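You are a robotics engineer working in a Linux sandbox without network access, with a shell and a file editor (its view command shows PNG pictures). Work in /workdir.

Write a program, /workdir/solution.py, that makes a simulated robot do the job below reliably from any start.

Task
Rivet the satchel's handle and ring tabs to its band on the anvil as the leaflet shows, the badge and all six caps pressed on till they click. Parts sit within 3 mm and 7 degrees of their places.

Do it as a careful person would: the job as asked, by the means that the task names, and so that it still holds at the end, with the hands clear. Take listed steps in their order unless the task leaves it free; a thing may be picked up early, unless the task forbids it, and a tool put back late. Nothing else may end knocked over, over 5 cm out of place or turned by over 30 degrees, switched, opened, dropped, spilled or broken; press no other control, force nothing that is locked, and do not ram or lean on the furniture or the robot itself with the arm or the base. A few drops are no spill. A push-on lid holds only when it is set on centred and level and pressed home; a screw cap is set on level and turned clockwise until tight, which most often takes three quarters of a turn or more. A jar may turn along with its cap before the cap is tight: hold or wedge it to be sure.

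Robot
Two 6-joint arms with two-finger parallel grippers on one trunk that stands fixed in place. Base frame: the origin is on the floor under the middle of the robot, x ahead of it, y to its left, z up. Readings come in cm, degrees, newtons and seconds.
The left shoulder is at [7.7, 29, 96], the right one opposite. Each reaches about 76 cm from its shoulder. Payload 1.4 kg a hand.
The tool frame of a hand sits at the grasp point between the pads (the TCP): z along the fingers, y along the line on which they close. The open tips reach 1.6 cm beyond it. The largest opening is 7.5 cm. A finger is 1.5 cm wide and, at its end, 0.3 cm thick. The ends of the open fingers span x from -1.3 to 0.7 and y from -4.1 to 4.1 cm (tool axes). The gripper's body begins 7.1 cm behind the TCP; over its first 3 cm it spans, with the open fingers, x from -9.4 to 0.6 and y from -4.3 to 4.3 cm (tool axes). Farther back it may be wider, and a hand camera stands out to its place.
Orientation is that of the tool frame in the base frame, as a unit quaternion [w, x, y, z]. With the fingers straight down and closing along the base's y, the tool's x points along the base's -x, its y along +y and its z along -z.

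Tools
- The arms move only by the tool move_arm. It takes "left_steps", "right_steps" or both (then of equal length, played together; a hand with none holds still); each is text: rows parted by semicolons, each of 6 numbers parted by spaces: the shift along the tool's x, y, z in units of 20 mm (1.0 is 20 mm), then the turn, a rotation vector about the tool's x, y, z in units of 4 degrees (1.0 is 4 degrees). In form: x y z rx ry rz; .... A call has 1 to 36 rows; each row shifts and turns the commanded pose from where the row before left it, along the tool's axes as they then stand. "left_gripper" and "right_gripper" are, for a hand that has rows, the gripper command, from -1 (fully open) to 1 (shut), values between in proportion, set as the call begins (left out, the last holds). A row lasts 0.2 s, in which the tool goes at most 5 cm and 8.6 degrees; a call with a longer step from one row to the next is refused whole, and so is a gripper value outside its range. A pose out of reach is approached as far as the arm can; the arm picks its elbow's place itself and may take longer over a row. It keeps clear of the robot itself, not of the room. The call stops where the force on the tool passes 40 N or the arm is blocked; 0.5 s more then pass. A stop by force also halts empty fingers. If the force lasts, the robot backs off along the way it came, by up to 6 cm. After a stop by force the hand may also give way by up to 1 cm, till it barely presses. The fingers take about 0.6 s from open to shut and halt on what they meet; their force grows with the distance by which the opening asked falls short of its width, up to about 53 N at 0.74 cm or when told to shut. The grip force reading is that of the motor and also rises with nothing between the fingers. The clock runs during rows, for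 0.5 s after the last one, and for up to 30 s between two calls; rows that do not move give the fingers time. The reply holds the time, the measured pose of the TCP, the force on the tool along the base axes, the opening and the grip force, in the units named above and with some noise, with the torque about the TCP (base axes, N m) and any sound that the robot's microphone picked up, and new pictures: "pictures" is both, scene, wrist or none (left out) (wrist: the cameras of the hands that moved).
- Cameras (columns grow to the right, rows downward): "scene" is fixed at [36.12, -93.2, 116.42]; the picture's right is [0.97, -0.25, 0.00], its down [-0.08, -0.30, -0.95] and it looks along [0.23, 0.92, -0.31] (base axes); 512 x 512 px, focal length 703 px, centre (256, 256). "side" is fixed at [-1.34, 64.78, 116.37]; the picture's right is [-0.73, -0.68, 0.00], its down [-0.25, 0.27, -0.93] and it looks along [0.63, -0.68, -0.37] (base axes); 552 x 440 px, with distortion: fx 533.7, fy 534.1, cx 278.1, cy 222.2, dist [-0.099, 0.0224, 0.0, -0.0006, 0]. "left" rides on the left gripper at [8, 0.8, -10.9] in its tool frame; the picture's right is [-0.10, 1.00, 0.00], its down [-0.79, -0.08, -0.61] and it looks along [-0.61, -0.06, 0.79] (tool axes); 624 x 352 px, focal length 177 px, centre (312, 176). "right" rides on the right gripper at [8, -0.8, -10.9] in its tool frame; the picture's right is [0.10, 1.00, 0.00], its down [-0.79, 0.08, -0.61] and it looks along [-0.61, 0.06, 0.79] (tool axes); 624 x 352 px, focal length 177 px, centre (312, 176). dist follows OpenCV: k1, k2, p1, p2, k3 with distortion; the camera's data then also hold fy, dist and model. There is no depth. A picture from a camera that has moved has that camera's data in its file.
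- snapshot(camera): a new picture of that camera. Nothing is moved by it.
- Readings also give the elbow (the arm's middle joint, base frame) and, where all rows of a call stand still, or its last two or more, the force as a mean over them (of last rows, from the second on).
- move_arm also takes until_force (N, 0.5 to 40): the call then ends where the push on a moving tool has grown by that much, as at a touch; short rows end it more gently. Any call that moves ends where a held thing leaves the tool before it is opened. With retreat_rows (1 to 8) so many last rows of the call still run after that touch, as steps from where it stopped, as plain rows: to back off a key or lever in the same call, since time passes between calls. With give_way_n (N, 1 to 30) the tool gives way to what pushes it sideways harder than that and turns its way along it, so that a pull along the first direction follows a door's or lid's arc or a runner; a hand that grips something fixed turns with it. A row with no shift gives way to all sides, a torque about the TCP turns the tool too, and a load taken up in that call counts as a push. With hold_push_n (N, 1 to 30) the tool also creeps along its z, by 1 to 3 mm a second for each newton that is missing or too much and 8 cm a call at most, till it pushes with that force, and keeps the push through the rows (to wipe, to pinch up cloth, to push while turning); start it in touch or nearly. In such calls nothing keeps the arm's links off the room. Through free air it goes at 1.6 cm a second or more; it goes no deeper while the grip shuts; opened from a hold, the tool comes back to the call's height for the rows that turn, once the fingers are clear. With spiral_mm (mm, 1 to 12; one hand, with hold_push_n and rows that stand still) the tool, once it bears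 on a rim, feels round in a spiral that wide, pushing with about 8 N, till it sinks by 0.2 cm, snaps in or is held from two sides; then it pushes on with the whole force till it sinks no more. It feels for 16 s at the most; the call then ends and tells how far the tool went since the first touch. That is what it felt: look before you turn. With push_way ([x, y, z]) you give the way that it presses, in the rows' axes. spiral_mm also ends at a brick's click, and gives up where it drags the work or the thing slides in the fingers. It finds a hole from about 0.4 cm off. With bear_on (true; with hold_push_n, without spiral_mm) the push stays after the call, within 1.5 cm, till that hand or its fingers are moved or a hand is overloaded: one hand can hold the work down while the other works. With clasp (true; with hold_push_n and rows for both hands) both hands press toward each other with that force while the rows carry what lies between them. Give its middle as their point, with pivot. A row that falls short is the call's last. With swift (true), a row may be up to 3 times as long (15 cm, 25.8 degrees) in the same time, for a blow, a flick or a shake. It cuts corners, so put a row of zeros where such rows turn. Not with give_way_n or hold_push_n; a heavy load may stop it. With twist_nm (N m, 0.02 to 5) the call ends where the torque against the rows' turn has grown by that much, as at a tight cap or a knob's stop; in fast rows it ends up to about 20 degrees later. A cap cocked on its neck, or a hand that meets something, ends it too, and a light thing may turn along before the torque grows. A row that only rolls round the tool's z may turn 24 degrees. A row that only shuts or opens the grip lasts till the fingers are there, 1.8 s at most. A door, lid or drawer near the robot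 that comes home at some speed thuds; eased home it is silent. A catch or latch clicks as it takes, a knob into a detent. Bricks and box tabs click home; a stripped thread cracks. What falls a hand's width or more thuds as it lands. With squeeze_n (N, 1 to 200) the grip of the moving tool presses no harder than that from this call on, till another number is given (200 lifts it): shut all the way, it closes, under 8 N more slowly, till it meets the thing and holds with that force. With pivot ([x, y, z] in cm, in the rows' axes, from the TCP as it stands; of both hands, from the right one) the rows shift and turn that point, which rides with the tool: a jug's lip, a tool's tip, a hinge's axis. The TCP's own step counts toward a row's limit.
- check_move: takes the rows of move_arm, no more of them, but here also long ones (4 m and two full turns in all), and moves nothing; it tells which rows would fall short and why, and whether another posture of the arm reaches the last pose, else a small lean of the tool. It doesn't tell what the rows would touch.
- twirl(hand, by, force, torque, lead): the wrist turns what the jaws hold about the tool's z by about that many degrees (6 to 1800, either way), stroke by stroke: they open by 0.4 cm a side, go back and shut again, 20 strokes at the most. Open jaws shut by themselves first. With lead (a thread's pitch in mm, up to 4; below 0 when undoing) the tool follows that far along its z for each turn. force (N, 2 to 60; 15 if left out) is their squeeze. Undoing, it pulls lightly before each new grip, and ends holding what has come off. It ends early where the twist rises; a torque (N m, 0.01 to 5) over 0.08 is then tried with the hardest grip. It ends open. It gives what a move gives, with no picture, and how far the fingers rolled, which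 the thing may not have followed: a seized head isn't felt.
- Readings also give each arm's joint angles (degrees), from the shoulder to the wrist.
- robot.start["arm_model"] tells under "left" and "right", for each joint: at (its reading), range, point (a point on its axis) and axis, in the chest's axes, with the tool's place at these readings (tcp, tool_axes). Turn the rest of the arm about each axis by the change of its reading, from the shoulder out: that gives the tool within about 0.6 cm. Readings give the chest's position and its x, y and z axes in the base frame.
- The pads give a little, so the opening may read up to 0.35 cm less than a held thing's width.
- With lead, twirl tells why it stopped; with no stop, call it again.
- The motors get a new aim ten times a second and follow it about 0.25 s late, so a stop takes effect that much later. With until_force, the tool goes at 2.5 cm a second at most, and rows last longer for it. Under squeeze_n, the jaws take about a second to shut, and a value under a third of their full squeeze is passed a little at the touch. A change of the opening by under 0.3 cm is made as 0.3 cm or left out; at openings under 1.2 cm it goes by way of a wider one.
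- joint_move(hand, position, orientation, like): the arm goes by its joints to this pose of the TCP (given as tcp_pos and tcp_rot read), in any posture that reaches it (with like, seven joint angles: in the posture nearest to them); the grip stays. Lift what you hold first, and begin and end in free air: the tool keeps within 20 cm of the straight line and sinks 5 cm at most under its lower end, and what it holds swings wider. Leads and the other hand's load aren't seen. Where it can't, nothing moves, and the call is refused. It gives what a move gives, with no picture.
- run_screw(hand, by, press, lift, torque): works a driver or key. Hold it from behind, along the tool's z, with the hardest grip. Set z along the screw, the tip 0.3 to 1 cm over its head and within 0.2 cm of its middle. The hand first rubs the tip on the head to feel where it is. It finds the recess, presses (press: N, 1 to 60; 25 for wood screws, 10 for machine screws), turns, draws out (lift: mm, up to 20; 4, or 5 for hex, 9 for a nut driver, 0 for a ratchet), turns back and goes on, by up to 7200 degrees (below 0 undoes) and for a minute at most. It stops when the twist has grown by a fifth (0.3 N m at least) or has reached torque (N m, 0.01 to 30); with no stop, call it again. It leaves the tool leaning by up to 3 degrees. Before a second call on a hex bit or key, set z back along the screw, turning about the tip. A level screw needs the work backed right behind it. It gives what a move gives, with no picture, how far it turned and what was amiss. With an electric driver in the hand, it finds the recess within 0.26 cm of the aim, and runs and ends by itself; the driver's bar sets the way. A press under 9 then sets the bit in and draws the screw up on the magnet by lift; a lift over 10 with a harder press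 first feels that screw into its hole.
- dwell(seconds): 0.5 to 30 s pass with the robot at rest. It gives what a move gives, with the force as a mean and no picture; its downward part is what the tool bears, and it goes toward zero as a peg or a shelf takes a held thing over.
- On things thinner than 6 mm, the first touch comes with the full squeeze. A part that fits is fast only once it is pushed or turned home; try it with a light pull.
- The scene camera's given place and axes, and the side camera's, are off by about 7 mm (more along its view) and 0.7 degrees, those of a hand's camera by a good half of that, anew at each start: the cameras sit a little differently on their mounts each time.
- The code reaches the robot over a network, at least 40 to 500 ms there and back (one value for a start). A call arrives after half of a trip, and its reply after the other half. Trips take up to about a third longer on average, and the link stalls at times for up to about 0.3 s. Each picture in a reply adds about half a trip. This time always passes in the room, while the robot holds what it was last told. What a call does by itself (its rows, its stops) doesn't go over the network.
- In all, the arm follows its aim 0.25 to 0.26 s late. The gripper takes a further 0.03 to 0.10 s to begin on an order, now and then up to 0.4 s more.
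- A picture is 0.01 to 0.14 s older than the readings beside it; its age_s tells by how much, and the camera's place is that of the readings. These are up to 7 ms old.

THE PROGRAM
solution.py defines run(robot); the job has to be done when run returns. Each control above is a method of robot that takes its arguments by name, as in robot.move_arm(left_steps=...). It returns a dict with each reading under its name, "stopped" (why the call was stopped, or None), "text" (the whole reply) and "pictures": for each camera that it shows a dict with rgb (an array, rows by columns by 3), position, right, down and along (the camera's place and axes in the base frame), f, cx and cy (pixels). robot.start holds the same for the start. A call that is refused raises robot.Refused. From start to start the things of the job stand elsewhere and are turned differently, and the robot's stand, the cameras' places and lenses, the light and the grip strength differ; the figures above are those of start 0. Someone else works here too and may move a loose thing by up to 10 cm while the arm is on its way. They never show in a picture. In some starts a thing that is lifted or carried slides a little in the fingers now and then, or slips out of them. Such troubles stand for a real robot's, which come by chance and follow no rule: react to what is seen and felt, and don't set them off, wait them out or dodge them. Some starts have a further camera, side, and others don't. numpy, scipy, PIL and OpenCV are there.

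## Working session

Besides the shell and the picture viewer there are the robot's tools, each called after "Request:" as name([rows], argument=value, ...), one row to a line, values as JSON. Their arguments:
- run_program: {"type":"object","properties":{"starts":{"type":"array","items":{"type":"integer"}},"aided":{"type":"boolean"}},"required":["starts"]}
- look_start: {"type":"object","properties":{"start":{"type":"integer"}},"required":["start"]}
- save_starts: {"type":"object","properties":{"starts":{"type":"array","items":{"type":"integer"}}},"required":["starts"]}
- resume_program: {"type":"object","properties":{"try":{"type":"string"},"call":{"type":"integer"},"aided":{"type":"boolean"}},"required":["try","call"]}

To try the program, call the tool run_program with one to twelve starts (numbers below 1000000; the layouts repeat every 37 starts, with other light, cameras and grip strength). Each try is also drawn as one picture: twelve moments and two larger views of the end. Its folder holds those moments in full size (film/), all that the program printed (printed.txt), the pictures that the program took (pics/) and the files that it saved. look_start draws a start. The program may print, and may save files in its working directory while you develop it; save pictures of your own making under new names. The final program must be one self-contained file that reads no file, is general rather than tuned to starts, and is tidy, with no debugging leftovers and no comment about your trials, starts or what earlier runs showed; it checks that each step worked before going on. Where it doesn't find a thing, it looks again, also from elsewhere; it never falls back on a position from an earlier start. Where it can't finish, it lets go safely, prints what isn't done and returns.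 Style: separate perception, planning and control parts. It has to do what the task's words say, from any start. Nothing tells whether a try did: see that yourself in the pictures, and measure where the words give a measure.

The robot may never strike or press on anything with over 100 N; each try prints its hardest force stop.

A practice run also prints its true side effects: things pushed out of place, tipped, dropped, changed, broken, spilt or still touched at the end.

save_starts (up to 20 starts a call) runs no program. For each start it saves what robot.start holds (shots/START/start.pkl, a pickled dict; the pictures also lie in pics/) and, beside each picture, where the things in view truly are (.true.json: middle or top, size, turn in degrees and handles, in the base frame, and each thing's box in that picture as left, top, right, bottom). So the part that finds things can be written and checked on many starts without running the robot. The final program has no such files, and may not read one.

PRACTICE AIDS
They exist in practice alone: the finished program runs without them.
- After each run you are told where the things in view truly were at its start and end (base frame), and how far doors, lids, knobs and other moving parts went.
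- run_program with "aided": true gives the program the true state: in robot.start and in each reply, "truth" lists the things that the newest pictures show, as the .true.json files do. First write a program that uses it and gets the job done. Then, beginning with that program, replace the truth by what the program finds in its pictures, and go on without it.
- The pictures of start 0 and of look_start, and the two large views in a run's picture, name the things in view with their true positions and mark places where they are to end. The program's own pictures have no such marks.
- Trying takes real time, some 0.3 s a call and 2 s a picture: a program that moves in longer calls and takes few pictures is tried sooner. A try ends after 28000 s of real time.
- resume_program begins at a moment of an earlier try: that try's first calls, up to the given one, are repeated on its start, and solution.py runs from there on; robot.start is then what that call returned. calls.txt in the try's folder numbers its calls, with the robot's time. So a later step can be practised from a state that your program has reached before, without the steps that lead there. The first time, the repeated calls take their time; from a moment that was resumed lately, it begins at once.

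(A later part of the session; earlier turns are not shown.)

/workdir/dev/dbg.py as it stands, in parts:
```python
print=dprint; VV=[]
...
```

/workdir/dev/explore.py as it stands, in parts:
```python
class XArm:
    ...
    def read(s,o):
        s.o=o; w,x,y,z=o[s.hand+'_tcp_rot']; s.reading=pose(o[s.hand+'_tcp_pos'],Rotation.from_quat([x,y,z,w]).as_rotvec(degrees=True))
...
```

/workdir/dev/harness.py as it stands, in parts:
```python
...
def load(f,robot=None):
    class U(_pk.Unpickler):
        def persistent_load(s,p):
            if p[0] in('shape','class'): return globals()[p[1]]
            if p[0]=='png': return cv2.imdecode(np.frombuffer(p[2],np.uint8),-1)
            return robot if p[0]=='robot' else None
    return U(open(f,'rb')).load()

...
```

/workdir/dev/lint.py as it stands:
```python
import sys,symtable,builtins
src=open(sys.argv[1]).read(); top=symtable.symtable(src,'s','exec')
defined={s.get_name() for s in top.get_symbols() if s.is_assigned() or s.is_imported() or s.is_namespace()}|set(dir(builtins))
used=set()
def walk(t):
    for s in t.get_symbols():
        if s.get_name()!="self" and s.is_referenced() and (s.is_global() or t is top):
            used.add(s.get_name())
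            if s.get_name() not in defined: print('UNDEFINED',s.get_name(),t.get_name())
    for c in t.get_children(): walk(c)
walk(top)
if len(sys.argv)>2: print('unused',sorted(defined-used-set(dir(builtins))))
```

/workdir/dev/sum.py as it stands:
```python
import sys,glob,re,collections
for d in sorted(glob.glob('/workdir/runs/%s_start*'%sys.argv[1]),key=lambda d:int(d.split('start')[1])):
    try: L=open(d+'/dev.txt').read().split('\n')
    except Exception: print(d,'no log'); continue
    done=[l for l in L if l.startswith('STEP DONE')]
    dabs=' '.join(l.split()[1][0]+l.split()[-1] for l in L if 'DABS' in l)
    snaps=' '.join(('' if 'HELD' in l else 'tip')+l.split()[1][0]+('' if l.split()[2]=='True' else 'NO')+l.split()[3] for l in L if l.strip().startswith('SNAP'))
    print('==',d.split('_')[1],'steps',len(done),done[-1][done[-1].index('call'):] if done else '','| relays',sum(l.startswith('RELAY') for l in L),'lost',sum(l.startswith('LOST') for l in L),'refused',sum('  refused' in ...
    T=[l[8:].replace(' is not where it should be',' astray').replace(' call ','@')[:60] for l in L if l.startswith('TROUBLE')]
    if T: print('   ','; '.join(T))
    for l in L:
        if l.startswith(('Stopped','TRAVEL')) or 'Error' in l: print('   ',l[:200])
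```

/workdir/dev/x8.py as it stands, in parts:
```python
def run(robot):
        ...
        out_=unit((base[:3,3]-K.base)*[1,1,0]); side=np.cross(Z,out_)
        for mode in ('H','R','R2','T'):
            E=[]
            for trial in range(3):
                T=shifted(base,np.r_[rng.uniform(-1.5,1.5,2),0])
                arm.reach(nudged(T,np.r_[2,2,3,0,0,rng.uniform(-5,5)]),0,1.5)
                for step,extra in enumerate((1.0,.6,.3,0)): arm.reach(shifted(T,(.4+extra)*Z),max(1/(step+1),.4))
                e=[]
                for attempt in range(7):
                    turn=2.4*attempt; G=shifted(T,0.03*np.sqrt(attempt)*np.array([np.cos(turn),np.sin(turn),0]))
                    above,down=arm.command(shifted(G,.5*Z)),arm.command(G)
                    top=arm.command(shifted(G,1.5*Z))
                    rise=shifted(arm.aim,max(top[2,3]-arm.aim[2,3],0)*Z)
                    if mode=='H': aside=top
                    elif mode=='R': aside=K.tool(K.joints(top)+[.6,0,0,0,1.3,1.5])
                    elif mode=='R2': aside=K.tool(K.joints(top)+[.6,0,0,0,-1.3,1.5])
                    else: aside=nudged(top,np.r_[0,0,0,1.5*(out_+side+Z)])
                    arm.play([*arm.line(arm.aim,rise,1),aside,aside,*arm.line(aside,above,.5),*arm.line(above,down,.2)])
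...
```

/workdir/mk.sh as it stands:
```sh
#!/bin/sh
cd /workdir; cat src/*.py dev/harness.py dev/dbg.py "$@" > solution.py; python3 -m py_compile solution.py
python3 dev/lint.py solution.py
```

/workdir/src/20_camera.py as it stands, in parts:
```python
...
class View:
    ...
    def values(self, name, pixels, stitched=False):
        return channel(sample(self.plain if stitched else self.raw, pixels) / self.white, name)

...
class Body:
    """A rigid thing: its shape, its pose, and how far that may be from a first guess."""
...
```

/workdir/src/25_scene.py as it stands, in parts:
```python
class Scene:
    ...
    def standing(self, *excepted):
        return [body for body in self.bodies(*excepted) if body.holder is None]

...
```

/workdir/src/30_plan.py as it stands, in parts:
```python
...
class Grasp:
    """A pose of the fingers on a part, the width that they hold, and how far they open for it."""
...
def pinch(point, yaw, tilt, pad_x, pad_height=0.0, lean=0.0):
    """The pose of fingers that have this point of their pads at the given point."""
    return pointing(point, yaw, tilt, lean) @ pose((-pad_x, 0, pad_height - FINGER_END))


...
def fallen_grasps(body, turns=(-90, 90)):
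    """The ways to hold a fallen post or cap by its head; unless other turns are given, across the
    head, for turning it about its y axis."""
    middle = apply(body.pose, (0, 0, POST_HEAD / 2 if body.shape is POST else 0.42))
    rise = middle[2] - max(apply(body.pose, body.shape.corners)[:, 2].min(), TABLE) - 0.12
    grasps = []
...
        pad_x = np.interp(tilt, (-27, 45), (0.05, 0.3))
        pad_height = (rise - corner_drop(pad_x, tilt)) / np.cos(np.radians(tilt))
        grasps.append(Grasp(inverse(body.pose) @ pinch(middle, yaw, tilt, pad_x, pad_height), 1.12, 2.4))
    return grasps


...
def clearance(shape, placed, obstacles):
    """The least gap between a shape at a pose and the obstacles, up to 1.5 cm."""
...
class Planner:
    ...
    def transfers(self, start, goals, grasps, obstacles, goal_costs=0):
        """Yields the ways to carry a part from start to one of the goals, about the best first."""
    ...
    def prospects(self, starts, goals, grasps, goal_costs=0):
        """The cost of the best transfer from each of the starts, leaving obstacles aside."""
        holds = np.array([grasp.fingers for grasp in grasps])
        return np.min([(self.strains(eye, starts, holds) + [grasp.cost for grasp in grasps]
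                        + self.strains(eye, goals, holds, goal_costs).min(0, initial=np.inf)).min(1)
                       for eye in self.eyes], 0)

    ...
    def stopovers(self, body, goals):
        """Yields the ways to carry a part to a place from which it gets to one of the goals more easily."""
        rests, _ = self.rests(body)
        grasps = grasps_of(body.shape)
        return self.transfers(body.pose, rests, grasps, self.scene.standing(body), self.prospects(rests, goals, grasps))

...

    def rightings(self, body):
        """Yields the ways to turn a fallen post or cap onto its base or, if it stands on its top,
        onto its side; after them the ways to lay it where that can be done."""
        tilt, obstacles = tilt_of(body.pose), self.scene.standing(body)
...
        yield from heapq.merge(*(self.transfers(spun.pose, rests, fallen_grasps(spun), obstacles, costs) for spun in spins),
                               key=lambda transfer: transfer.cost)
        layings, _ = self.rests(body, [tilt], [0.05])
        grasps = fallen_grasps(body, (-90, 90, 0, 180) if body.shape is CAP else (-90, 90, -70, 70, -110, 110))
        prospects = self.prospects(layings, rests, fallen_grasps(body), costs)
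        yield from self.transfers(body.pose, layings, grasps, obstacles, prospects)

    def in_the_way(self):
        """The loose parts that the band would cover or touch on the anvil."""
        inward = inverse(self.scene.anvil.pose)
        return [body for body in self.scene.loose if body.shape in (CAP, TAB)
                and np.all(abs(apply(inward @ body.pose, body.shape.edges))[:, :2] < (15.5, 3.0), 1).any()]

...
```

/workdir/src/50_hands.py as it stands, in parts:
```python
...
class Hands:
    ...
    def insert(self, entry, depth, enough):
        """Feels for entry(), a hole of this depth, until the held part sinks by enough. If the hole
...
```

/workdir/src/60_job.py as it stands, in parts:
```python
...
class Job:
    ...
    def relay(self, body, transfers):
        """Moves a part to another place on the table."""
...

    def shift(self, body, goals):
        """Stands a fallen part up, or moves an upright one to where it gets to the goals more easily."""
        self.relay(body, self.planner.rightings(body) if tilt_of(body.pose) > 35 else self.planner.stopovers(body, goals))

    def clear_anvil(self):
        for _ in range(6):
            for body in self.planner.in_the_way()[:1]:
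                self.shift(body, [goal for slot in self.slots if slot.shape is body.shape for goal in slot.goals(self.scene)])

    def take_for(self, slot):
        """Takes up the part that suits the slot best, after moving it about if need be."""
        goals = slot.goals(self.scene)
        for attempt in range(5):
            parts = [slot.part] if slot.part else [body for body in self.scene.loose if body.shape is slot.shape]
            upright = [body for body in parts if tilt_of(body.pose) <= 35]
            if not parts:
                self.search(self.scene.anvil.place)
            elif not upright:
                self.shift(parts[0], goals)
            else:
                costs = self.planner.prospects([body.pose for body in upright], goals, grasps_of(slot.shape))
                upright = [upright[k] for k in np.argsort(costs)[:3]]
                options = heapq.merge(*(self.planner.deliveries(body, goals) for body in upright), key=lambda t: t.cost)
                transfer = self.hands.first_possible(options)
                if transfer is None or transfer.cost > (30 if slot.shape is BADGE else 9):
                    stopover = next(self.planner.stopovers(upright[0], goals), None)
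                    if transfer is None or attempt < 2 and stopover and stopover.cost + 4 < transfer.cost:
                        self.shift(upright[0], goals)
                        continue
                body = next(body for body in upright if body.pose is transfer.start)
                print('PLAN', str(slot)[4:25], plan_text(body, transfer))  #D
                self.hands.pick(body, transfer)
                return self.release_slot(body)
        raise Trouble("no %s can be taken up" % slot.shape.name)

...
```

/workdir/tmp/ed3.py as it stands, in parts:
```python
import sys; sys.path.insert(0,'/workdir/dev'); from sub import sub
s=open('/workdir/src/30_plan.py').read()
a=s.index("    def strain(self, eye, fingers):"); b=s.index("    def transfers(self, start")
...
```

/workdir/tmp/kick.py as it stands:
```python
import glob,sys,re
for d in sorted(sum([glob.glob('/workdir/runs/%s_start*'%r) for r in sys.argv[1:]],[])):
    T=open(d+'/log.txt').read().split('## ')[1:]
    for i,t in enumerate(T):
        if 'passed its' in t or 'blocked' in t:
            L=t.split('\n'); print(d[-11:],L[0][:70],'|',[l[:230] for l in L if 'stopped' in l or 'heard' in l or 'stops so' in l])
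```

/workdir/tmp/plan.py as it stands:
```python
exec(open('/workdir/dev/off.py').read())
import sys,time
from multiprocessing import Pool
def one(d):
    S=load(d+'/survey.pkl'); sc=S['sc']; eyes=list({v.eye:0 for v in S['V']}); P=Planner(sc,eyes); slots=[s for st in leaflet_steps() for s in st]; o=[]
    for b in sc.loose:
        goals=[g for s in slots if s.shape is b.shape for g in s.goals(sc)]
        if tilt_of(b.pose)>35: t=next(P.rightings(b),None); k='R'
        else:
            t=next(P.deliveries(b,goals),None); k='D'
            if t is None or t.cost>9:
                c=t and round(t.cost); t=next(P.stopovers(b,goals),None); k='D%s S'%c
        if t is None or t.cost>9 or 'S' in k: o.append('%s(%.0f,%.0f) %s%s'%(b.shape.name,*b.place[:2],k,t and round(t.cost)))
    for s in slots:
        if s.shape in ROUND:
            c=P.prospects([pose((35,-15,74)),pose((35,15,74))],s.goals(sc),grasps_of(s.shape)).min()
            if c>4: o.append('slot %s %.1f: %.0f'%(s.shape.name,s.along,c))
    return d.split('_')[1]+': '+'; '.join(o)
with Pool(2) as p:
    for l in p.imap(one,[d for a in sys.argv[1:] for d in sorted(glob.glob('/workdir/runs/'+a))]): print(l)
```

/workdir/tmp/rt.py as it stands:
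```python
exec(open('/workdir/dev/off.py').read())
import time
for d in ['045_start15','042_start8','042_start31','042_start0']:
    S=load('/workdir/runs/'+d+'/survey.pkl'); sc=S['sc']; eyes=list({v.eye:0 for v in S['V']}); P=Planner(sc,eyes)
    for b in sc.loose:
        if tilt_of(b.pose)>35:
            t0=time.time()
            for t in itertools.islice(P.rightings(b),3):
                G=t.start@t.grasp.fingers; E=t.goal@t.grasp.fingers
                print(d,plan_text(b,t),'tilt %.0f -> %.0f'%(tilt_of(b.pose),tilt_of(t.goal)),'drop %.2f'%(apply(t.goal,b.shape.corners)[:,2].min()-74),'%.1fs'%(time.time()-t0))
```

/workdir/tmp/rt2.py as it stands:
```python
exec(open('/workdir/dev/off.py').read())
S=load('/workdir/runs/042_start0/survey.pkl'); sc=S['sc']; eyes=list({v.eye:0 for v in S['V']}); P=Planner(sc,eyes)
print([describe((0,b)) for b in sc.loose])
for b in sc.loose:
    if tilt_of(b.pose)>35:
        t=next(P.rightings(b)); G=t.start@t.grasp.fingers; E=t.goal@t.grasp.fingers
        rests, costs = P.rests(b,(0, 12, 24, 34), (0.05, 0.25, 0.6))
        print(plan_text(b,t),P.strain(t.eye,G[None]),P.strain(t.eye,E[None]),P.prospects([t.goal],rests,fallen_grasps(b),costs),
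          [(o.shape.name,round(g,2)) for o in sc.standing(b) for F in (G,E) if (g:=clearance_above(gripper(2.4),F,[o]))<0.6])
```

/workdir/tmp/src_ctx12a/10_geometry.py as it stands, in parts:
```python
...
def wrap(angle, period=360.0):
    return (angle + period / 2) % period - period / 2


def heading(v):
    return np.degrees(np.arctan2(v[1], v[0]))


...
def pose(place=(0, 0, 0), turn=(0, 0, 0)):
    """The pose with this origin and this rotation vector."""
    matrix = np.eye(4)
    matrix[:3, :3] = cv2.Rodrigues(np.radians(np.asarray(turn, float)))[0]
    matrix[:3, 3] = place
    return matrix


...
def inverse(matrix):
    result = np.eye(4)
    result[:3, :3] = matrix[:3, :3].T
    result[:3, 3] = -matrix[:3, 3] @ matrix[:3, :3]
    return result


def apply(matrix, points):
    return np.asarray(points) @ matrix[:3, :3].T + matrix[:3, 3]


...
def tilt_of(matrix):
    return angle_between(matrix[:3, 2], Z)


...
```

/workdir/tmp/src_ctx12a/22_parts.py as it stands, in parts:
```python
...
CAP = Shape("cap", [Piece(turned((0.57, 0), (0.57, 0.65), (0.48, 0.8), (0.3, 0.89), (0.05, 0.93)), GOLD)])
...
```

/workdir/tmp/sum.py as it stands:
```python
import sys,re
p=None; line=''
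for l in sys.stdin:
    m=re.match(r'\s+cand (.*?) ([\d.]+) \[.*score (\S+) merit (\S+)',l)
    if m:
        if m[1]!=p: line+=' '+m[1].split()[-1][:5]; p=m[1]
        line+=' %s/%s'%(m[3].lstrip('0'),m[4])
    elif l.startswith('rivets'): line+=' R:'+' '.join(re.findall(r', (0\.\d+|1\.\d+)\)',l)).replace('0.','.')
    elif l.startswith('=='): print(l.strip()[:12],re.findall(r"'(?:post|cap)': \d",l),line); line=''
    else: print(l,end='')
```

```bash
cd /workdir && cat >> tmp/rt2.py <<'E'
for b in sc.loose:
    if tilt_of(b.pose)>35:
        for o in sc.fixtures:
            g=clearance(b.shape,b.pose,[o])
            if g<1.5: L=inverse(o.pose)@b.pose; print(b.shape.name,o.shape.name,round(g,2),apply(L,b.shape.middle),L[:3,2])
E
python3 tmp/rt2.py | tail -2; python3 - <<'E'
import json,glob
T={}
for f in glob.glob('/workdir/shots/0/pics/*.true.json'):
    for t in json.load(open(f))['things']: T[(t['name'],tuple(t['centre']))]=t
for t in T.values():
    if 'rivet' in t['name']: print(t['name'],t['centre'],t['tilt'],t['yaw'])
E
```

```text
cap anvil 0.23 [9.11 4.01 0.6 ] [ 0.81 -0.59 -0.  ]
post rivet block 0.49 [ 1.26 -9.46  0.33] [-0.09 -0.96 -0.28]
rivet post [62.4, -20.1, 74.8] 0 134.0
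rivet post [44.4, -18.9, 74.8] 0 -88.0
rivet post [56.7, -24.3, 74.4] 105 -106.0
rivet post [60.8, -13.7, 74.8] 0 -179.0
rivet post [34.7, -8.2, 74.8] 0 99.0
rivet post [66.5, -17.4, 74.8] 0 -147.0
rivet cap [69.0, -24.1, 74.5] 0 -178.0
rivet cap [48.4, 8.0, 74.6] 90 -87.0
rivet cap [33.7, -24.8, 74.5] 0 -141.0
rivet cap [47.6, 2.9, 74.5] 0 72.0
rivet cap [61.2, -6.9, 74.5] 0 -24.0
```

```bash
cd /workdir && cat > tmp/ed4.py <<'E'
import sys; sys.path.insert(0,'/workdir/dev'); from sub import sub
sub('30', '''    for yaw, tilt in itertools.product(heading(body.pose[:3, 1]) + np.array(turns), range(-33, 52, 6)):''',
'''    for turn, tilt in itertools.product(turns, range(-33, 52, 6)):''')
sub('30', '''        grasps.append(Grasp(inverse(body.pose) @ pinch(middle, yaw, tilt, pad_x, pad_height), 1.12, 2.4))''',
'''        fingers = pinch(middle, heading(body.pose[:3, 1]) + turn, tilt, pad_x, pad_height)
        grasps.append(Grasp(inverse(body.pose) @ fingers, 1.12, 2.2, (wrap(turn, 90) / 15) ** 2))''')
s=open('/workdir/src/30_plan.py').read()
a=s.index("    def rightings(self, body):"); b=s.index("    def in_the_way(self):")
s=s[:a]+'''    def rightings(self, body):
        """Yields the ways to turn a fallen post or cap onto its base or, if it stands on its top,
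        onto its side, and the ways to lay it where that is done more easily."""
        tilt, obstacles = tilt_of(body.pose), self.scene.standing(body)
        rests, costs = self.rests(body, (90, 96, 99, 102) if tilt > 140 else (0, 12, 24, 34), (0.05, 0.25, 0.6))
        spins = [Body(body.shape, body.pose @ pose(turn=spin * Z)) for spin in (range(0, 180, 15) if tilt > 170 else [0])]
        options = [self.transfers(spun.pose, rests, fallen_grasps(spun), obstacles, costs) for spun in spins]
        layings, _ = self.rests(body, [tilt], [0.05])
        grasps = fallen_grasps(body, range(0, 360, 18) if body.shape is CAP else (-90, 90, -70, 70, -110, 110))
        detours = self.prospects(layings, rests, fallen_grasps(body), costs) + 5 + 10 * body.laid
        return heapq.merge(*options, self.transfers(body.pose, layings, grasps, obstacles, detours), key=lambda t: t.cost)

'''+s[b:]
open('/workdir/src/30_plan.py','w').write(s)
E
python3 tmp/ed4.py; grep -n "berth" src/*.py
```

```text
src/20_camera.py:197:        self.berth = None  # where it last stood as a loose part
src/30_plan.py:286:        return self.transfers(start, [body.berth, *rests], grasps, self.scene.standing(body), [-3, *costs])
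src/50_hands.py:152:            body.berth = stood
```

```bash
cd /workdir && cat > tmp/ed5.py <<'E'
import sys; sys.path.insert(0,'/workdir/dev'); from sub import sub
sub('30', "    def rightings(self, body):", "    def rightings(self, body, detour_cost):")
sub('30', "costs) + 5 + 10 * body.laid", "costs) + detour_cost")
sub('60', '''    def shift(self, body, goals):
        """Stands a fallen part up, or moves an upright one to where it gets to the goals more easily."""
        self.relay(body, self.planner.rightings(body) if tilt_of(body.pose) > 35 else self.planner.stopovers(body, goals))
''', '''    def shift(self, body, goals, attempt):
        """Stands a fallen part up, or moves an upright one to where it gets to the goals more easily."""
        fallen = tilt_of(body.pose) > 35
        self.relay(body, self.planner.rightings(body, 5 + 8 * attempt) if fallen else self.planner.stopovers(body, goals))
''')
sub('60', '''        for _ in range(6):
            for body in self.planner.in_the_way()[:1]:
                self.shift(body, [goal for slot in self.slots if slot.shape is body.shape for goal in slot.goals(self.scene)])
''', '''        for _ in range(6):
            for body in self.planner.in_the_way()[:1]:
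                goals = [goal for slot in self.slots if slot.shape is body.shape for goal in slot.goals(self.scene)]
                self.shift(body, goals, 0)
''')
sub('60', "        for attempt in range(5):\n", "        for attempt in range(7):\n")
sub('60', "self.shift(parts[0], goals)", "self.shift(parts[0], goals, attempt)")
sub('60', "self.shift(upright[0], goals)", "self.shift(upright[0], goals, attempt)")
E
python3 tmp/ed5.py; ./mk.sh; sed -i 's/P.rightings(b)/P.rightings(b,5)/' tmp/rt.py tmp/rt2.py tmp/plan.py; sed -i 's/,3):/,1):/' tmp/rt.py; python3 tmp/rt.py
```

```text
045_start15 cap [51.5  0.8 74.9]->[30.6 -4.9 74.7] right cost 4.6 tilt 51->33 az 90->105 at [0.3 0.  0.3] tilt 180 -> 96 drop 0.05 9.2s
042_start8 cap [24.7  9.2 74.5]->[33.7  4.5 74.3] left cost 2.1 tilt 21->45 az 23->-105 at [0.1 0.  0.4] tilt 90 -> 24 drop 0.05 0.5s
042_start8 cap [29.6 -8.3 75.8]->[33.7  2.5 74.6] left cost 9.4 tilt 3->3 az 31->60 at [0.4 0.  0.2] tilt 90 -> 90 drop 0.05 12.5s
042_start8 cap [46.3  6.1 74.9]->[33.7  4.5 75. ] left cost 5.7 tilt 15->15 az 0->-75 at [-0.3  0.   0.6] tilt 180 -> 180 drop 0.05 10.1s
042_start31 cap [51.1  8.  74.9]->[40.5  1.2 75.3] right cost 3.8 tilt 45->36 az 75->150 at [0.3 0.  0.3] tilt 180 -> 99 drop 0.60 1.9s
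042_start31 cap [ 48.  -10.5  76.1]->[46.5 -6.8 74.7] right cost 4.7 tilt 51->33 az 105->135 at [0.3 0.  0.3] tilt 180 -> 96 drop 0.05 13.1s
042_start0 cap [47.5  7.  74.6]->[43.7  8.3 74.6] right cost 11.9 tilt 51->51 az -18->93 at [-0.1 -0.3  0.5] tilt 90 -> 90 drop 0.05 6.9s
042_start0 post [ 54.9 -25.2  74.5]->[35.7 -3.7 74.6] right cost 35.6 tilt 15->15 az -5->-45 at [ 0.1 -0.   0.4] tilt 106 -> 106 drop 0.05 1.3s
```

Request:
run_program(starts=[37,39,42,45,48,62,65,68], aided=true)

```text
start 37: the program ran to its end; ended at 2229 s after 697 calls; force stops 0; side effects: none; picture: runs/046_start37/film.png
truly, at the start (base frame, cm): stiffening strip middle [53.3, 29.8, 76.1], turned 10.0 degrees; leather band middle [54.5, 23.2, 76.2], turned 10.0 degrees; rivet post middle [62.4, -20.1, 74.8], turned 134.0 degrees; rivet post middle [44.4, -18.9, 74.8], turned -88.0 degrees; rivet post middle [56.7, -24.3, 74.4], turned -106.0 degrees; rivet post middle [60.8, -13.7, 74.8], turned -179.0 degrees; rivet post middle [34.7, -8.2, 74.8], turned 99.0 degrees; rivet post middle [66.5, -17.4, 74.8], turned -147.0 degrees; leather handle middle [69.7, 3.1, 76.7], turned 72.0 degrees; ring tab middle [39.9, 12.7, 75.5], turned -160.0 degrees; ring tab middle [57.7, 5.5, 75.5], turned 96.0 degrees; rivet cap middle [69.0, -24.1, 74.5], turned -178.0 degrees; rivet cap middle [48.4, 8.0, 74.6], turned -87.0 degrees; rivet cap middle [33.7, -24.8, 74.5], turned -141.0 degrees; rivet cap middle [47.6, 2.9, 74.5], turned 72.0 degrees; rivet cap middle [61.2, -6.9, 74.5], turned -24.0 degrees
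truly, at the end (base frame, cm): stiffening strip middle [52.4, -0.9, 76.7], turned -90.0 degrees; leather band middle [52.5, -0.9, 76.9], turned -90.0 degrees; rivet post middle [52.5, 6.5, 77.2], turned 146.0 degrees; rivet post middle [52.5, -13.1, 77.2], turned -45.0 degrees; rivet post middle [52.4, -8.5, 77.2], turned -168.0 degrees; rivet post middle [52.5, 8.6, 77.2], turned -144.0 degrees; rivet post middle [52.5, 11.1, 77.2], turned -169.0 degrees; rivet post middle [52.4, -10.6, 77.2], turned 146.0 degrees; leather handle middle [52.4, -0.9, 79.7], turned 90.0 degrees; ring tab middle [52.6, -13.5, 78.6], turned -90.0 degrees; ring tab middle [52.5, 11.7, 78.6], turned 89.0 degrees; rivet cap middle [52.4, -10.6, 78.0], turned -89.0 degrees; rivet cap middle [52.5, -13.1, 78.0], turned 55.0 degrees; rivet cap middle [52.5, 6.5, 78.0], turned -129.0 degrees; rivet cap middle [52.5, 11.1, 78.0], turned 146.0 degrees; rivet cap middle [52.4, -8.5, 78.0], turned -24.0 degrees

start 39: the program ran to its end; ended at 3640 s after 1101 calls; force stops 0; side effects: none; picture: runs/046_start39/film.png
truly, at the start (base frame, cm): stiffening strip middle [52.0, 33.8, 76.1], turned -11.0 degrees; leather band middle [50.8, 27.2, 76.2], turned -11.0 degrees; rivet post middle [28.2, -23.4, 74.8], turned 49.0 degrees; rivet post middle [39.4, 8.6, 74.8], turned 150.0 degrees; rivet post middle [57.7, -5.7, 74.8], turned -100.0 degrees; rivet post middle [36.3, -7.2, 74.4], turned -166.0 degrees; rivet post middle [37.1, 11.9, 74.8], turned 11.0 degrees; rivet post middle [56.4, -12.5, 74.8], turned -6.0 degrees; leather handle middle [59.9, 9.1, 76.7], turned 99.0 degrees; ring tab middle [44.4, 45.1, 75.5], turned 173.0 degrees; ring tab middle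 [30.3, 1.9, 75.5], turned -156.0 degrees; rivet cap middle [63.5, -15.2, 74.5], turned 33.0 degrees; rivet cap middle [39.4, 15.5, 74.5], turned 86.0 degrees; rivet cap middle [39.4, -3.7, 74.5], turned -141.0 degrees; rivet cap middle [29.1, -18.8, 74.5], turned -139.0 degrees; rivet cap middle [53.2, 15.8, 74.5], turned 25.0 degrees
truly, at the end (base frame, cm): stiffening strip middle [47.4, 8.9, 76.7], turned -90.0 degrees; leather band middle [47.5, 8.9, 76.9], turned -90.0 degrees; rivet post middle [47.5, 18.5, 77.2], turned -146.0 degrees; rivet post middle [47.5, 16.4, 77.2], turned -67.0 degrees; rivet post middle [47.5, 1.4, 77.2], turned -170.0 degrees; rivet post middle [47.5, 21.0, 77.2], turned 104.0 degrees; leather handle middle [59.9, 9.1, 76.7], turned 99.0 degrees; ring tab middle [44.4, 45.1, 75.5], turned 173.0 degrees; ring tab middle [30.3, 1.9, 75.5], turned -156.0 degrees; rivet cap middle [63.5, -15.2, 74.5], turned 33.0 degrees; rivet cap middle [39.4, 15.5, 74.5], turned 86.0 degrees; rivet cap middle [39.4, -3.7, 74.5], turned -141.0 degrees; rivet cap middle [29.1, -18.8, 74.5], turned -139.0 degrees; rivet cap middle [53.2, 15.8, 74.5], turned 25.0 degrees; rivet cap middle [49.6, -13.9, 75.7], turned 104.0 degrees; oval badge middle [47.0, 8.8, 77.5], turned -90.0 degrees

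start 42: the program ran to its end; ended at 1551 s after 491 calls; force stops 3, the hardest at 45 N; side effects: none; picture: runs/046_start42/film.png
truly, at the start (base frame, cm): stiffening strip middle [59.6, 30.1, 76.1], turned -20.0 degrees; leather band middle [57.4, 23.8, 76.2], turned -20.0 degrees; rivet post middle [45.5, -27.7, 74.8], turned 73.0 degrees; rivet post middle [47.8, -9.4, 74.8], turned -14.0 degrees; rivet post middle [56.7, -28.1, 74.8], turned 173.0 degrees; rivet post middle [37.7, 8.2, 74.8], turned -122.0 degrees; rivet post middle [39.7, -21.3, 74.8], turned -47.0 degrees; rivet post middle [47.6, 5.7, 74.8], turned 75.0 degrees; leather handle middle [71.3, 5.0, 76.7], turned 102.0 degrees; ring tab middle [43.1, 7.3, 75.5], turned 167.0 degrees; ring tab middle [63.1, 0.5, 75.5], turned 175.0 degrees; rivet cap middle [40.7, -2.9, 74.5], turned -161.0 degrees; rivet cap middle [41.2, -9.6, 74.5], turned -24.0 degrees; rivet cap middle [65.2, -5.9, 74.5], turned -150.0 degrees; rivet cap middle [67.8, -19.8, 74.5], turned -91.0 degrees; rivet cap middle [50.6, -6.4, 74.5], turned 154.0 degrees
truly, at the end (base frame, cm): stiffening strip middle [61.0, 14.5, 74.8], turned -85.0 degrees; leather band middle [58.5, 39.0, 74.2], turned -7.0 degrees; rivet post middle [57.1, 12.1, 77.1], turned 19.0 degrees; rivet post middle [57.2, 16.8, 76.9], turned 17.0 degrees; rivet post middle [57.5, -8.1, 77.2], turned -106.0 degrees; rivet post middle [56.9, 12.7, 76.9], turned -123.0 degrees; leather handle middle [71.7, 4.6, 76.7], turned 101.0 degrees; ring tab middle [43.0, 7.4, 75.5], turned 165.0 degrees; ring tab middle [64.5, -0.1, 75.5], turned 148.0 degrees; rivet cap middle [40.7, -2.9, 74.5], turned -161.0 degrees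; rivet cap middle [41.2, -9.6, 74.5], turned -24.0 degrees; rivet cap middle [65.2, -5.9, 74.5], turned -150.0 degrees; rivet cap middle [67.8, -19.8, 74.5], turned -91.0 degrees; rivet cap middle [50.6, -6.4, 74.5], turned 154.0 degrees; rivet cap middle [38.7, 4.7, 74.5], turned 82.0 degrees; oval badge middle [47.6, -0.8, 75.6], turned -81.0 degrees

start 45: the program ran to its end; ended at 2238 s after 724 calls; force stops 0; side effects: none; picture: runs/046_start45/film.png
truly, at the start (base frame, cm): stiffening strip middle [41.2, 42.6, 76.1], turned 18.0 degrees; leather band middle [43.2, 36.2, 76.2], turned 18.0 degrees; rivet post middle [25.9, 22.7, 74.8], turned -76.0 degrees; rivet post middle [25.0, 18.3, 74.8], turned 177.0 degrees; rivet post middle [40.4, 3.0, 75.6], turned 4.0 degrees; rivet post middle [29.0, 2.8, 74.8], turned 132.0 degrees; rivet post middle [32.8, -17.8, 74.8], turned 112.0 degrees; rivet post middle [41.0, -1.5, 74.8], turned -51.0 degrees; leather handle middle [53.3, -1.9, 76.7], turned -74.0 degrees; ring tab middle [31.8, 18.2, 75.5], turned -43.0 degrees; ring tab middle [31.7, 26.0, 75.5], turned 101.0 degrees; rivet cap middle [53.5, -15.4, 74.5], turned -5.0 degrees; rivet cap middle [45.3, 20.4, 75.3], turned -103.0 degrees; rivet cap middle [47.2, 5.7, 74.5], turned 103.0 degrees; rivet cap middle [54.4, 13.4, 74.5], turned 153.0 degrees; rivet cap middle [26.1, 9.0, 74.5], turned -162.0 degrees
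truly, at the end (base frame, cm): stiffening strip middle [42.4, 13.9, 76.7], turned -90.0 degrees; leather band middle [42.4, 14.0, 76.9], turned -90.0 degrees; rivet post middle [42.4, 21.5, 77.2], turned 177.0 degrees; rivet post middle [42.4, 23.6, 77.2], turned -102.0 degrees; rivet post middle [42.4, 6.4, 77.2], turned 45.0 degrees; rivet post middle [42.4, 26.1, 77.2], turned -135.0 degrees; leather handle middle [42.4, 14.0, 79.7], turned -90.0 degrees; ring tab middle [42.5, 1.3, 78.6], turned -90.0 degrees; ring tab middle [42.5, 26.6, 78.6], turned 90.0 degrees; rivet cap middle [42.4, 6.4, 78.0], turned 72.0 degrees; rivet cap middle [42.4, 26.1, 78.0], turned -88.0 degrees; rivet cap middle [47.2, 5.7, 74.5], turned 103.0 degrees; rivet cap middle [54.4, 13.4, 74.5], turned 153.0 degrees; rivet cap middle [42.4, 23.6, 78.0], turned -72.0 degrees; rivet cap middle [42.4, 21.5, 78.0], turned -95.0 degrees; oval badge middle [42.4, 14.0, 77.2], turned -90.0 degrees

start 48: the program ran to its end; ended at 3653 s after 1101 calls; force stops 1, the hardest at 40 N; side effects: none; picture: runs/046_start48/film.png
truly, at the start (base frame, cm): stiffening strip middle [41.9, 34.6, 76.1], turned 6.0 degrees; leather band middle [42.6, 27.9, 76.2], turned 6.0 degrees; rivet post middle [37.2, 6.3, 74.8], turned -105.0 degrees; rivet post middle [37.8, -9.7, 74.8], turned 56.0 degrees; rivet post middle [58.0, -25.5, 74.8], turned 53.0 degrees; rivet post middle [28.2, -24.8, 74.8], turned -166.0 degrees; rivet post middle [28.5, 3.4, 74.8], turned -18.0 degrees; rivet post middle [51.7, -11.3, 74.8], turned -171.0 degrees; leather handle middle [58.0, 0.2, 76.7], turned -90.0 degrees; ring tab middle [64.6, -5.6, 75.5], turned 126.0 degrees;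 ring tab middle [69.3, 8.3, 75.5], turned 149.0 degrees; rivet cap middle [34.8, 3.0, 74.5], turned 72.0 degrees; rivet cap middle [54.2, -22.9, 74.5], turned -163.0 degrees; rivet cap middle [31.7, -24.9, 74.5], turned -167.0 degrees; rivet cap middle [61.6, -0.4, 74.5], turned -15.0 degrees; rivet cap middle [33.1, -11.7, 74.5], turned 166.0 degrees
truly, at the end (base frame, cm): stiffening strip middle [47.1, 3.8, 76.8], turned -92.0 degrees; leather band middle [47.1, 4.0, 77.0], turned -92.0 degrees; rivet post middle [47.5, 13.5, 77.2], turned 15.0 degrees; rivet post middle [46.8, -5.7, 77.4], turned 12.0 degrees; rivet post middle [46.9, -3.6, 77.4], turned 11.0 degrees; rivet post middle [47.5, 16.0, 77.2], turned 29.0 degrees; leather handle middle [58.0, 0.2, 76.7], turned -90.0 degrees; ring tab middle [64.6, -5.6, 75.5], turned 126.0 degrees; ring tab middle [69.3, 8.3, 75.5], turned 149.0 degrees; rivet cap middle [34.8, 3.0, 74.5], turned 72.0 degrees; rivet cap middle [54.2, -22.9, 74.5], turned -163.0 degrees; rivet cap middle [31.7, -24.9, 74.5], turned -167.0 degrees; rivet cap middle [61.6, -0.4, 74.5], turned -15.0 degrees; rivet cap middle [33.1, -11.7, 74.5], turned 166.0 degrees; rivet cap middle [49.5, 14.1, 75.3], turned -97.0 degrees; oval badge middle [47.0, 3.7, 77.6], turned -99.0 degrees

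start 62: the program ran to its end; ended at 3605 s after 1101 calls; force stops 1, the hardest at 40 N; side effects: none; picture: runs/046_start62/film.png
truly, at the start (base frame, cm): stiffening strip middle [71.3, 25.0, 76.1], turned -44.0 degrees; leather band middle [66.7, 20.1, 76.2], turned -44.0 degrees; leather handle middle [43.5, 7.1, 76.7], turned 39.0 degrees; ring tab middle [55.7, 8.7, 75.5], turned -147.0 degrees; ring tab middle [64.2, -8.9, 75.5], turned -98.0 degrees; rivet cap middle [33.0, -3.7, 74.5], turned 102.0 degrees; rivet cap middle [41.0, -6.8, 74.5], turned 109.0 degrees; oval badge middle [48.4, -1.7, 75.6], turned -141.0 degrees; comb shelf middle [24.4, -64.0, 75.4], turned -132.0 degrees; comb shelf middle [29.3, -68.9, 75.4], turned -137.0 degrees; badge rest middle [48.4, -1.7, 74.7], turned -141.0 degrees; frame handle middle [34.6, -74.2, 76.9], turned -135.0 degrees; peg strip middle [34.6, -74.2, 74.7], turned -135.0 degrees; rivet block middle [36.4, -15.9, 74.6], turned -135.0 degrees; frame foot middle [12.4, -82.4, 79.0], turned -135.0 degrees
truly, at the end (base frame, cm): stiffening strip middle [57.7, -2.6, 76.7], turned -135.0 degrees; leather band middle [57.8, -2.5, 76.9], turned -135.0 degrees; rivet post middle [66.3, 6.1, 77.2], turned 33.0 degrees; rivet post middle [50.9, -9.3, 77.2], turned 100.0 degrees; rivet post middle [49.1, -11.0, 77.2], turned -22.0 degrees; rivet post middle [52.4, -7.8, 77.2], turned -120.0 degrees; rivet post middle [63.0, 2.8, 77.2], turned -32.0 degrees; rivet post middle [64.5, 4.3, 77.2], turned -96.0 degrees; leather handle middle [43.5, 7.1, 76.7], turned 39.0 degrees; ring tab middle [55.7, 8.7, 75.5], turned -147.0 degrees; ring tab middle [64.2, -9.2, 75.5], turned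 -95.0 degrees; rivet cap middle [54.0, -19.7, 74.5], turned -156.0 degrees; rivet cap middle [33.0, -3.7, 74.5], turned 102.0 degrees; rivet cap middle [50.4, -31.9, 74.5], turned 71.0 degrees; rivet cap middle [41.0, -6.8, 74.5], turned 109.0 degrees; rivet cap middle [57.3, -27.0, 74.5], turned -143.0 degrees

start 65: the program ran to its end; ended at 4001 s after 1103 calls; force stops 2, the hardest at 40 N; side effects: none; picture: runs/046_start65/film.png
truly, at the start (base frame, cm): stiffening strip middle [52.5, 27.4, 76.1], turned -18.0 degrees; leather band middle [50.4, 21.0, 76.2], turned -18.0 degrees; rivet post middle [64.1, -16.1, 74.8], turned -119.0 degrees; rivet post middle [46.3, -4.2, 74.8], turned -172.0 degrees; rivet post middle [60.7, -31.7, 74.8], turned 122.0 degrees; rivet post middle [53.0, -18.0, 74.8], turned 154.0 degrees; rivet post middle [37.4, -27.1, 74.4], turned -124.0 degrees; rivet post middle [61.5, -22.1, 74.8], turned 54.0 degrees; leather handle middle [66.8, -1.8, 76.7], turned 84.0 degrees; ring tab middle [60.0, 6.5, 75.5], turned -109.0 degrees; ring tab middle [44.9, 5.0, 75.5], turned -79.0 degrees; rivet cap middle [60.1, -6.1, 74.5], turned 23.0 degrees; rivet cap middle [46.9, -17.1, 74.5], turned 157.0 degrees; rivet cap middle [59.7, -14.9, 74.5], turned 176.0 degrees; rivet cap middle [34.9, -17.0, 74.5], turned 176.0 degrees; rivet cap middle [33.6, -8.3, 74.5], turned -92.0 degrees
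truly, at the end (base frame, cm): stiffening strip middle [52.7, -0.9, 76.8], turned -91.0 degrees; leather band middle [52.6, -0.9, 77.0], turned -91.0 degrees; rivet post middle [52.5, -10.6, 77.2], turned 166.0 degrees; rivet post middle [52.8, 11.1, 77.4], turned -168.0 degrees; rivet post middle [52.9, 8.6, 77.4], turned -136.0 degrees; rivet post middle [52.4, -13.1, 77.2], turned 110.0 degrees; rivet post middle [52.5, -8.5, 77.2], turned 35.0 degrees; rivet post middle [52.8, 6.5, 77.4], turned 77.0 degrees; leather handle middle [56.5, -4.3, 76.6], turned 83.0 degrees; ring tab middle [46.8, -14.1, 75.4], turned -12.0 degrees; ring tab middle [46.6, 11.7, 75.4], turned -6.0 degrees; rivet cap middle [60.1, -6.1, 74.5], turned 23.0 degrees; rivet cap middle [46.9, -17.1, 74.5], turned 157.0 degrees; rivet cap middle [59.8, -15.0, 74.5], turned 177.0 degrees; rivet cap middle [34.9, -17.0, 74.5], turned 176.0 degrees; rivet cap middle [33.6, -8.3, 74.5], turned -92.0 degrees

start 68: the program ran to its end; ended at 4195 s after 1103 calls; force stops 0; side effects: none; picture: runs/046_start68/film.png
truly, at the start (base frame, cm): stiffening strip middle [56.6, 34.8, 76.1], turned 14.0 degrees; leather band middle [58.3, 28.3, 76.2], turned 14.0 degrees; rivet post middle [46.7, 13.8, 74.8], turned 84.0 degrees; rivet post middle [38.9, -19.8, 74.8], turned -55.0 degrees; rivet post middle [49.3, 15.2, 74.8], turned 71.0 degrees; rivet post middle [69.1, -3.8, 74.8], turned 136.0 degrees; rivet post middle [41.7, 18.3, 74.8], turned -134.0 degrees; rivet post middle [41.3, -5.8, 74.8], turned 83.0 degrees; leather handle middle [71.3, 10.0, 76.7], turned -87.0 degrees; ring tab middle [64.1, -1.3, 75.5], turned 87.0 degrees; ring tab middle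 [66.3, 7.4, 75.5], turned 86.0 degrees; rivet cap middle [52.1, 7.7, 74.5], turned 43.0 degrees; rivet cap middle [49.1, -10.5, 75.7], turned 57.0 degrees; rivet cap middle [53.3, 16.4, 74.5], turned 144.0 degrees; rivet cap middle [47.0, -2.0, 74.5], turned 35.0 degrees; rivet cap middle [50.6, -3.6, 74.5], turned 129.0 degrees
truly, at the end (base frame, cm): stiffening strip middle [56.6, 34.8, 76.1], turned 14.0 degrees; leather band middle [58.3, 28.3, 76.2], turned 14.0 degrees; rivet post middle [57.6, 16.5, 77.2], turned 178.0 degrees; rivet post middle [57.5, -3.2, 77.2], turned -132.0 degrees; rivet post middle [57.5, -0.7, 77.2], turned -27.0 degrees; rivet post middle [69.1, -3.8, 74.8], turned 136.0 degrees; rivet post middle [57.5, 21.0, 77.2], turned -41.0 degrees; rivet post middle [57.6, 18.5, 77.2], turned 63.0 degrees; leather handle middle [71.3, 10.0, 76.7], turned -87.0 degrees; ring tab middle [64.1, -1.3, 75.5], turned 87.0 degrees; ring tab middle [66.3, 7.4, 75.5], turned 86.0 degrees; rivet cap middle [52.1, 7.7, 74.5], turned 43.0 degrees; rivet cap middle [49.1, -10.5, 75.7], turned 57.0 degrees; rivet cap middle [53.3, 16.4, 74.5], turned 144.0 degrees; rivet cap middle [47.0, -2.0, 74.5], turned 35.0 degrees; rivet cap middle [50.6, -3.6, 74.5], turned 129.0 degrees
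```

```bash
cd /workdir; python3 dev/sum.py 046; python3 tmp/kick.py 046 | cut -c1-260
```

```text
== start37 steps 14 call 695 real 2892 | relays 4 lost 0 refused 0 | dabs p2 p3 p2 p1 p5 p1 s1 b4 b11 r1 r1 h9 c2 c1 c1 c1 c1 c1 | snaps tipb25 c25 c25 c25 c33 c25 c29
    there is no room for the fingers at the post@235
== start39 steps 4 call 521 real 1555 | relays 2 lost 0 refused 0 | dabs p2 p3 p15 p3 p3 p5 s9 b1 b14 | snaps 
    there is no room for the fingers at the post@269; the badge does not go into its place@583; the badge does not go into its place@658; a badge astray@715
        if s.n==LIMIT: raise RuntimeError('call limit')
    RuntimeError: call limit
== start42 steps 2 call 297 real 939 | relays 1 lost 1 refused 0 | dabs p2 p2 p7 p13 p10 p5 | snaps 
    the strip does not go over its posts@357; the left arm was stopped on its way@360; a strip astray@361; the left arm was stopped on its way@391; the left arm was stopped on its way@394; a post astray@401; the left arm was stopped on its way@456; a post astray@463
    TRAVEL ['stopped in row 14 (left hand): the held thing left the tool; the commanded pose is now the measured one']
    TRAVEL ['stopped in row 21 (left hand): the force on the tool passed its limit at 43 N (the readings are from after the stop); the commanded pose is now the measured one']
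    TRAVEL ['stopped in row 14 (left hand): the force on the tool passed its limit at 45 N (the readings are from after the stop); the commanded pose is now the measured one']
    TRAVEL ['stopped in row 18 (left hand): the force on the tool passed its limit at 40 N (the readings are from after the stop); the commanded pose is now the measured one']
    numpy._core._exceptions._ArrayMemoryError: Unable to allocate 5.12 GiB for an array with shape (37064, 37064) and data type float32
== start45 steps 13 call 715 real 2359 | relays 1 lost 0 refused 0 | dabs p2 p4 p1 p5 p3 p8 s5 b2 b1 r1 r1 h2 c1 c1 c1 c1 | snaps tipb20 c25 c20 c20 c20
    the post does not go into its place@258; the post does not go into its place@364; no hand gets at a cap@715; no hand gets at a cap@716; no hand gets at a cap@717; no hand gets at a cap@718; no hand gets at a cap@719; no hand gets at a cap@720; no hand gets at a cap@721
    Stopped: no hand gets at a cap.
== start48 steps 3 call 388 real 1233 | relays 0 lost 0 refused 0 | dabs p2 p2 p5 p5 p8 p3 s7 b2 b20 b12 b1 | snaps 
    the badge does not go into its place@452; a badge astray@522; a badge astray@802; a badge astray@904; the badge does not go into its place@1010; a badge astray@1093
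        if s.n==LIMIT: raise RuntimeError('call limit')
    RuntimeError: call limit
== start62 steps 3 call 476 real 1512 | relays 2 lost 0 refused 0 | dabs p2 p7 p17 p17 p18 p5 p2 s2 b3 b1 | snaps 
    the post does not go into its place@137; a badge astray@502; a badge astray@526; a badge astray@614; a badge astray@781; a badge astray@888; a badge astray@977; a badge astray@1085
        if s.n==LIMIT: raise RuntimeError('call limit')
    RuntimeError: call limit
== start65 steps 6 call 549 real 1987 | relays 3 lost 0 refused 0 | dabs p5 p2 p2 p5 p4 p26 s5 b4 b19 r1 r1 | snaps tipb25
    the handle does not go over its posts@596; the handle does not go over its posts@658; a handle astray@675
        if s.n==LIMIT: raise RuntimeError('call limit')
    RuntimeError: call limit
    TRAVEL ['left hand out of reach, approached as far as the arm can: row 7 (row 7: joint 6 at its end (1 is at the shoulder); short by 1.3 cm and 3.0 degrees)']
== start68 steps 2 call 1053 real 3240 | relays 0 lost 2 refused 0 | dabs p31 p10 p5 p5 p4 | snaps 
    the left arm was stopped on its way@249; a post astray@250; the left arm was stopped on its way@335; a post astray@336; no post can be taken up@1046
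    TRAVEL ['stopped in row 4 (left hand): the held thing left the tool; the commanded pose is now the measured one']
    TRAVEL ['stopped in row 4 (left hand): the held thing left the tool; the commanded pose is now the measured one']
        if s.n==LIMIT: raise RuntimeError('call limit')
    RuntimeError: call limit
    TRAVEL ['right hand out of reach, approached as far as the arm can: row 3 (row 3: the arm is stretched; short by 2.1 cm and 2.0 degrees)']
046_start42 391 move_arm {'left_gripper': -0.33333333333333326, 'pictures': 'wrist | ['stops so far: 1, the hardest at 43 N', 'stopped in row 21 (left hand): the force on the tool passed its limit at 43 N (the readings are from after the stop); the commanded p
046_start42 394 move_arm {'left_gripper': -0.33333333333333326, 'pictures': 'wrist | ['stops so far: 2, the hardest at 45 N', 'stopped in row 14 (left hand): the force on the tool passed its limit at 45 N (the readings are from after the stop); the commanded p
046_start42 456 move_arm {'left_gripper': -0.33333333333333326, 'pictures': 'wrist | ['stops so far: 3, the hardest at 45 N', 'stopped in row 18 (left hand): the force on the tool passed its limit at 40 N (the readings are from after the stop); the commanded p
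046_start42 464 move_arm {}  | ['stops so far: 4, the hardest at 45 N', 'stopped in row 9 (left hand): the arm was blocked (hand on something outside); the commanded pose is now the measured one']
046_start48 505 move_arm {}  | ['stops so far: 1, the hardest at 40 N', 'stopped in row 3 (left hand): the force on the tool passed its limit at 40 N (the readings are from after the stop); the commanded pose is now the measured one']
046_start62 493 move_arm {'right_gripper': 0.31199999999999994}  | ['stops so far: 1, the hardest at 40 N', 'stopped in row 4 (right hand): the force on the tool passed its limit at 40 N (the readings are from after the stop); the commanded pose is now the mea
046_start65 450 move_arm {'pictures': 'wrist'}  | ['stops so far: 1, the hardest at 40 N', 'stopped in row 3 (right hand): the force on the tool passed its limit at 40 N (the readings are from after the stop); the commanded pose is now the measured one']
046_start65 453 move_arm {'pictures': 'wrist'}  | ['stops so far: 2, the hardest at 40 N', 'stopped in row 2 (right hand): the force on the tool passed its limit at 40 N (the readings are from after the stop); the commanded pose is now the measured one']
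```

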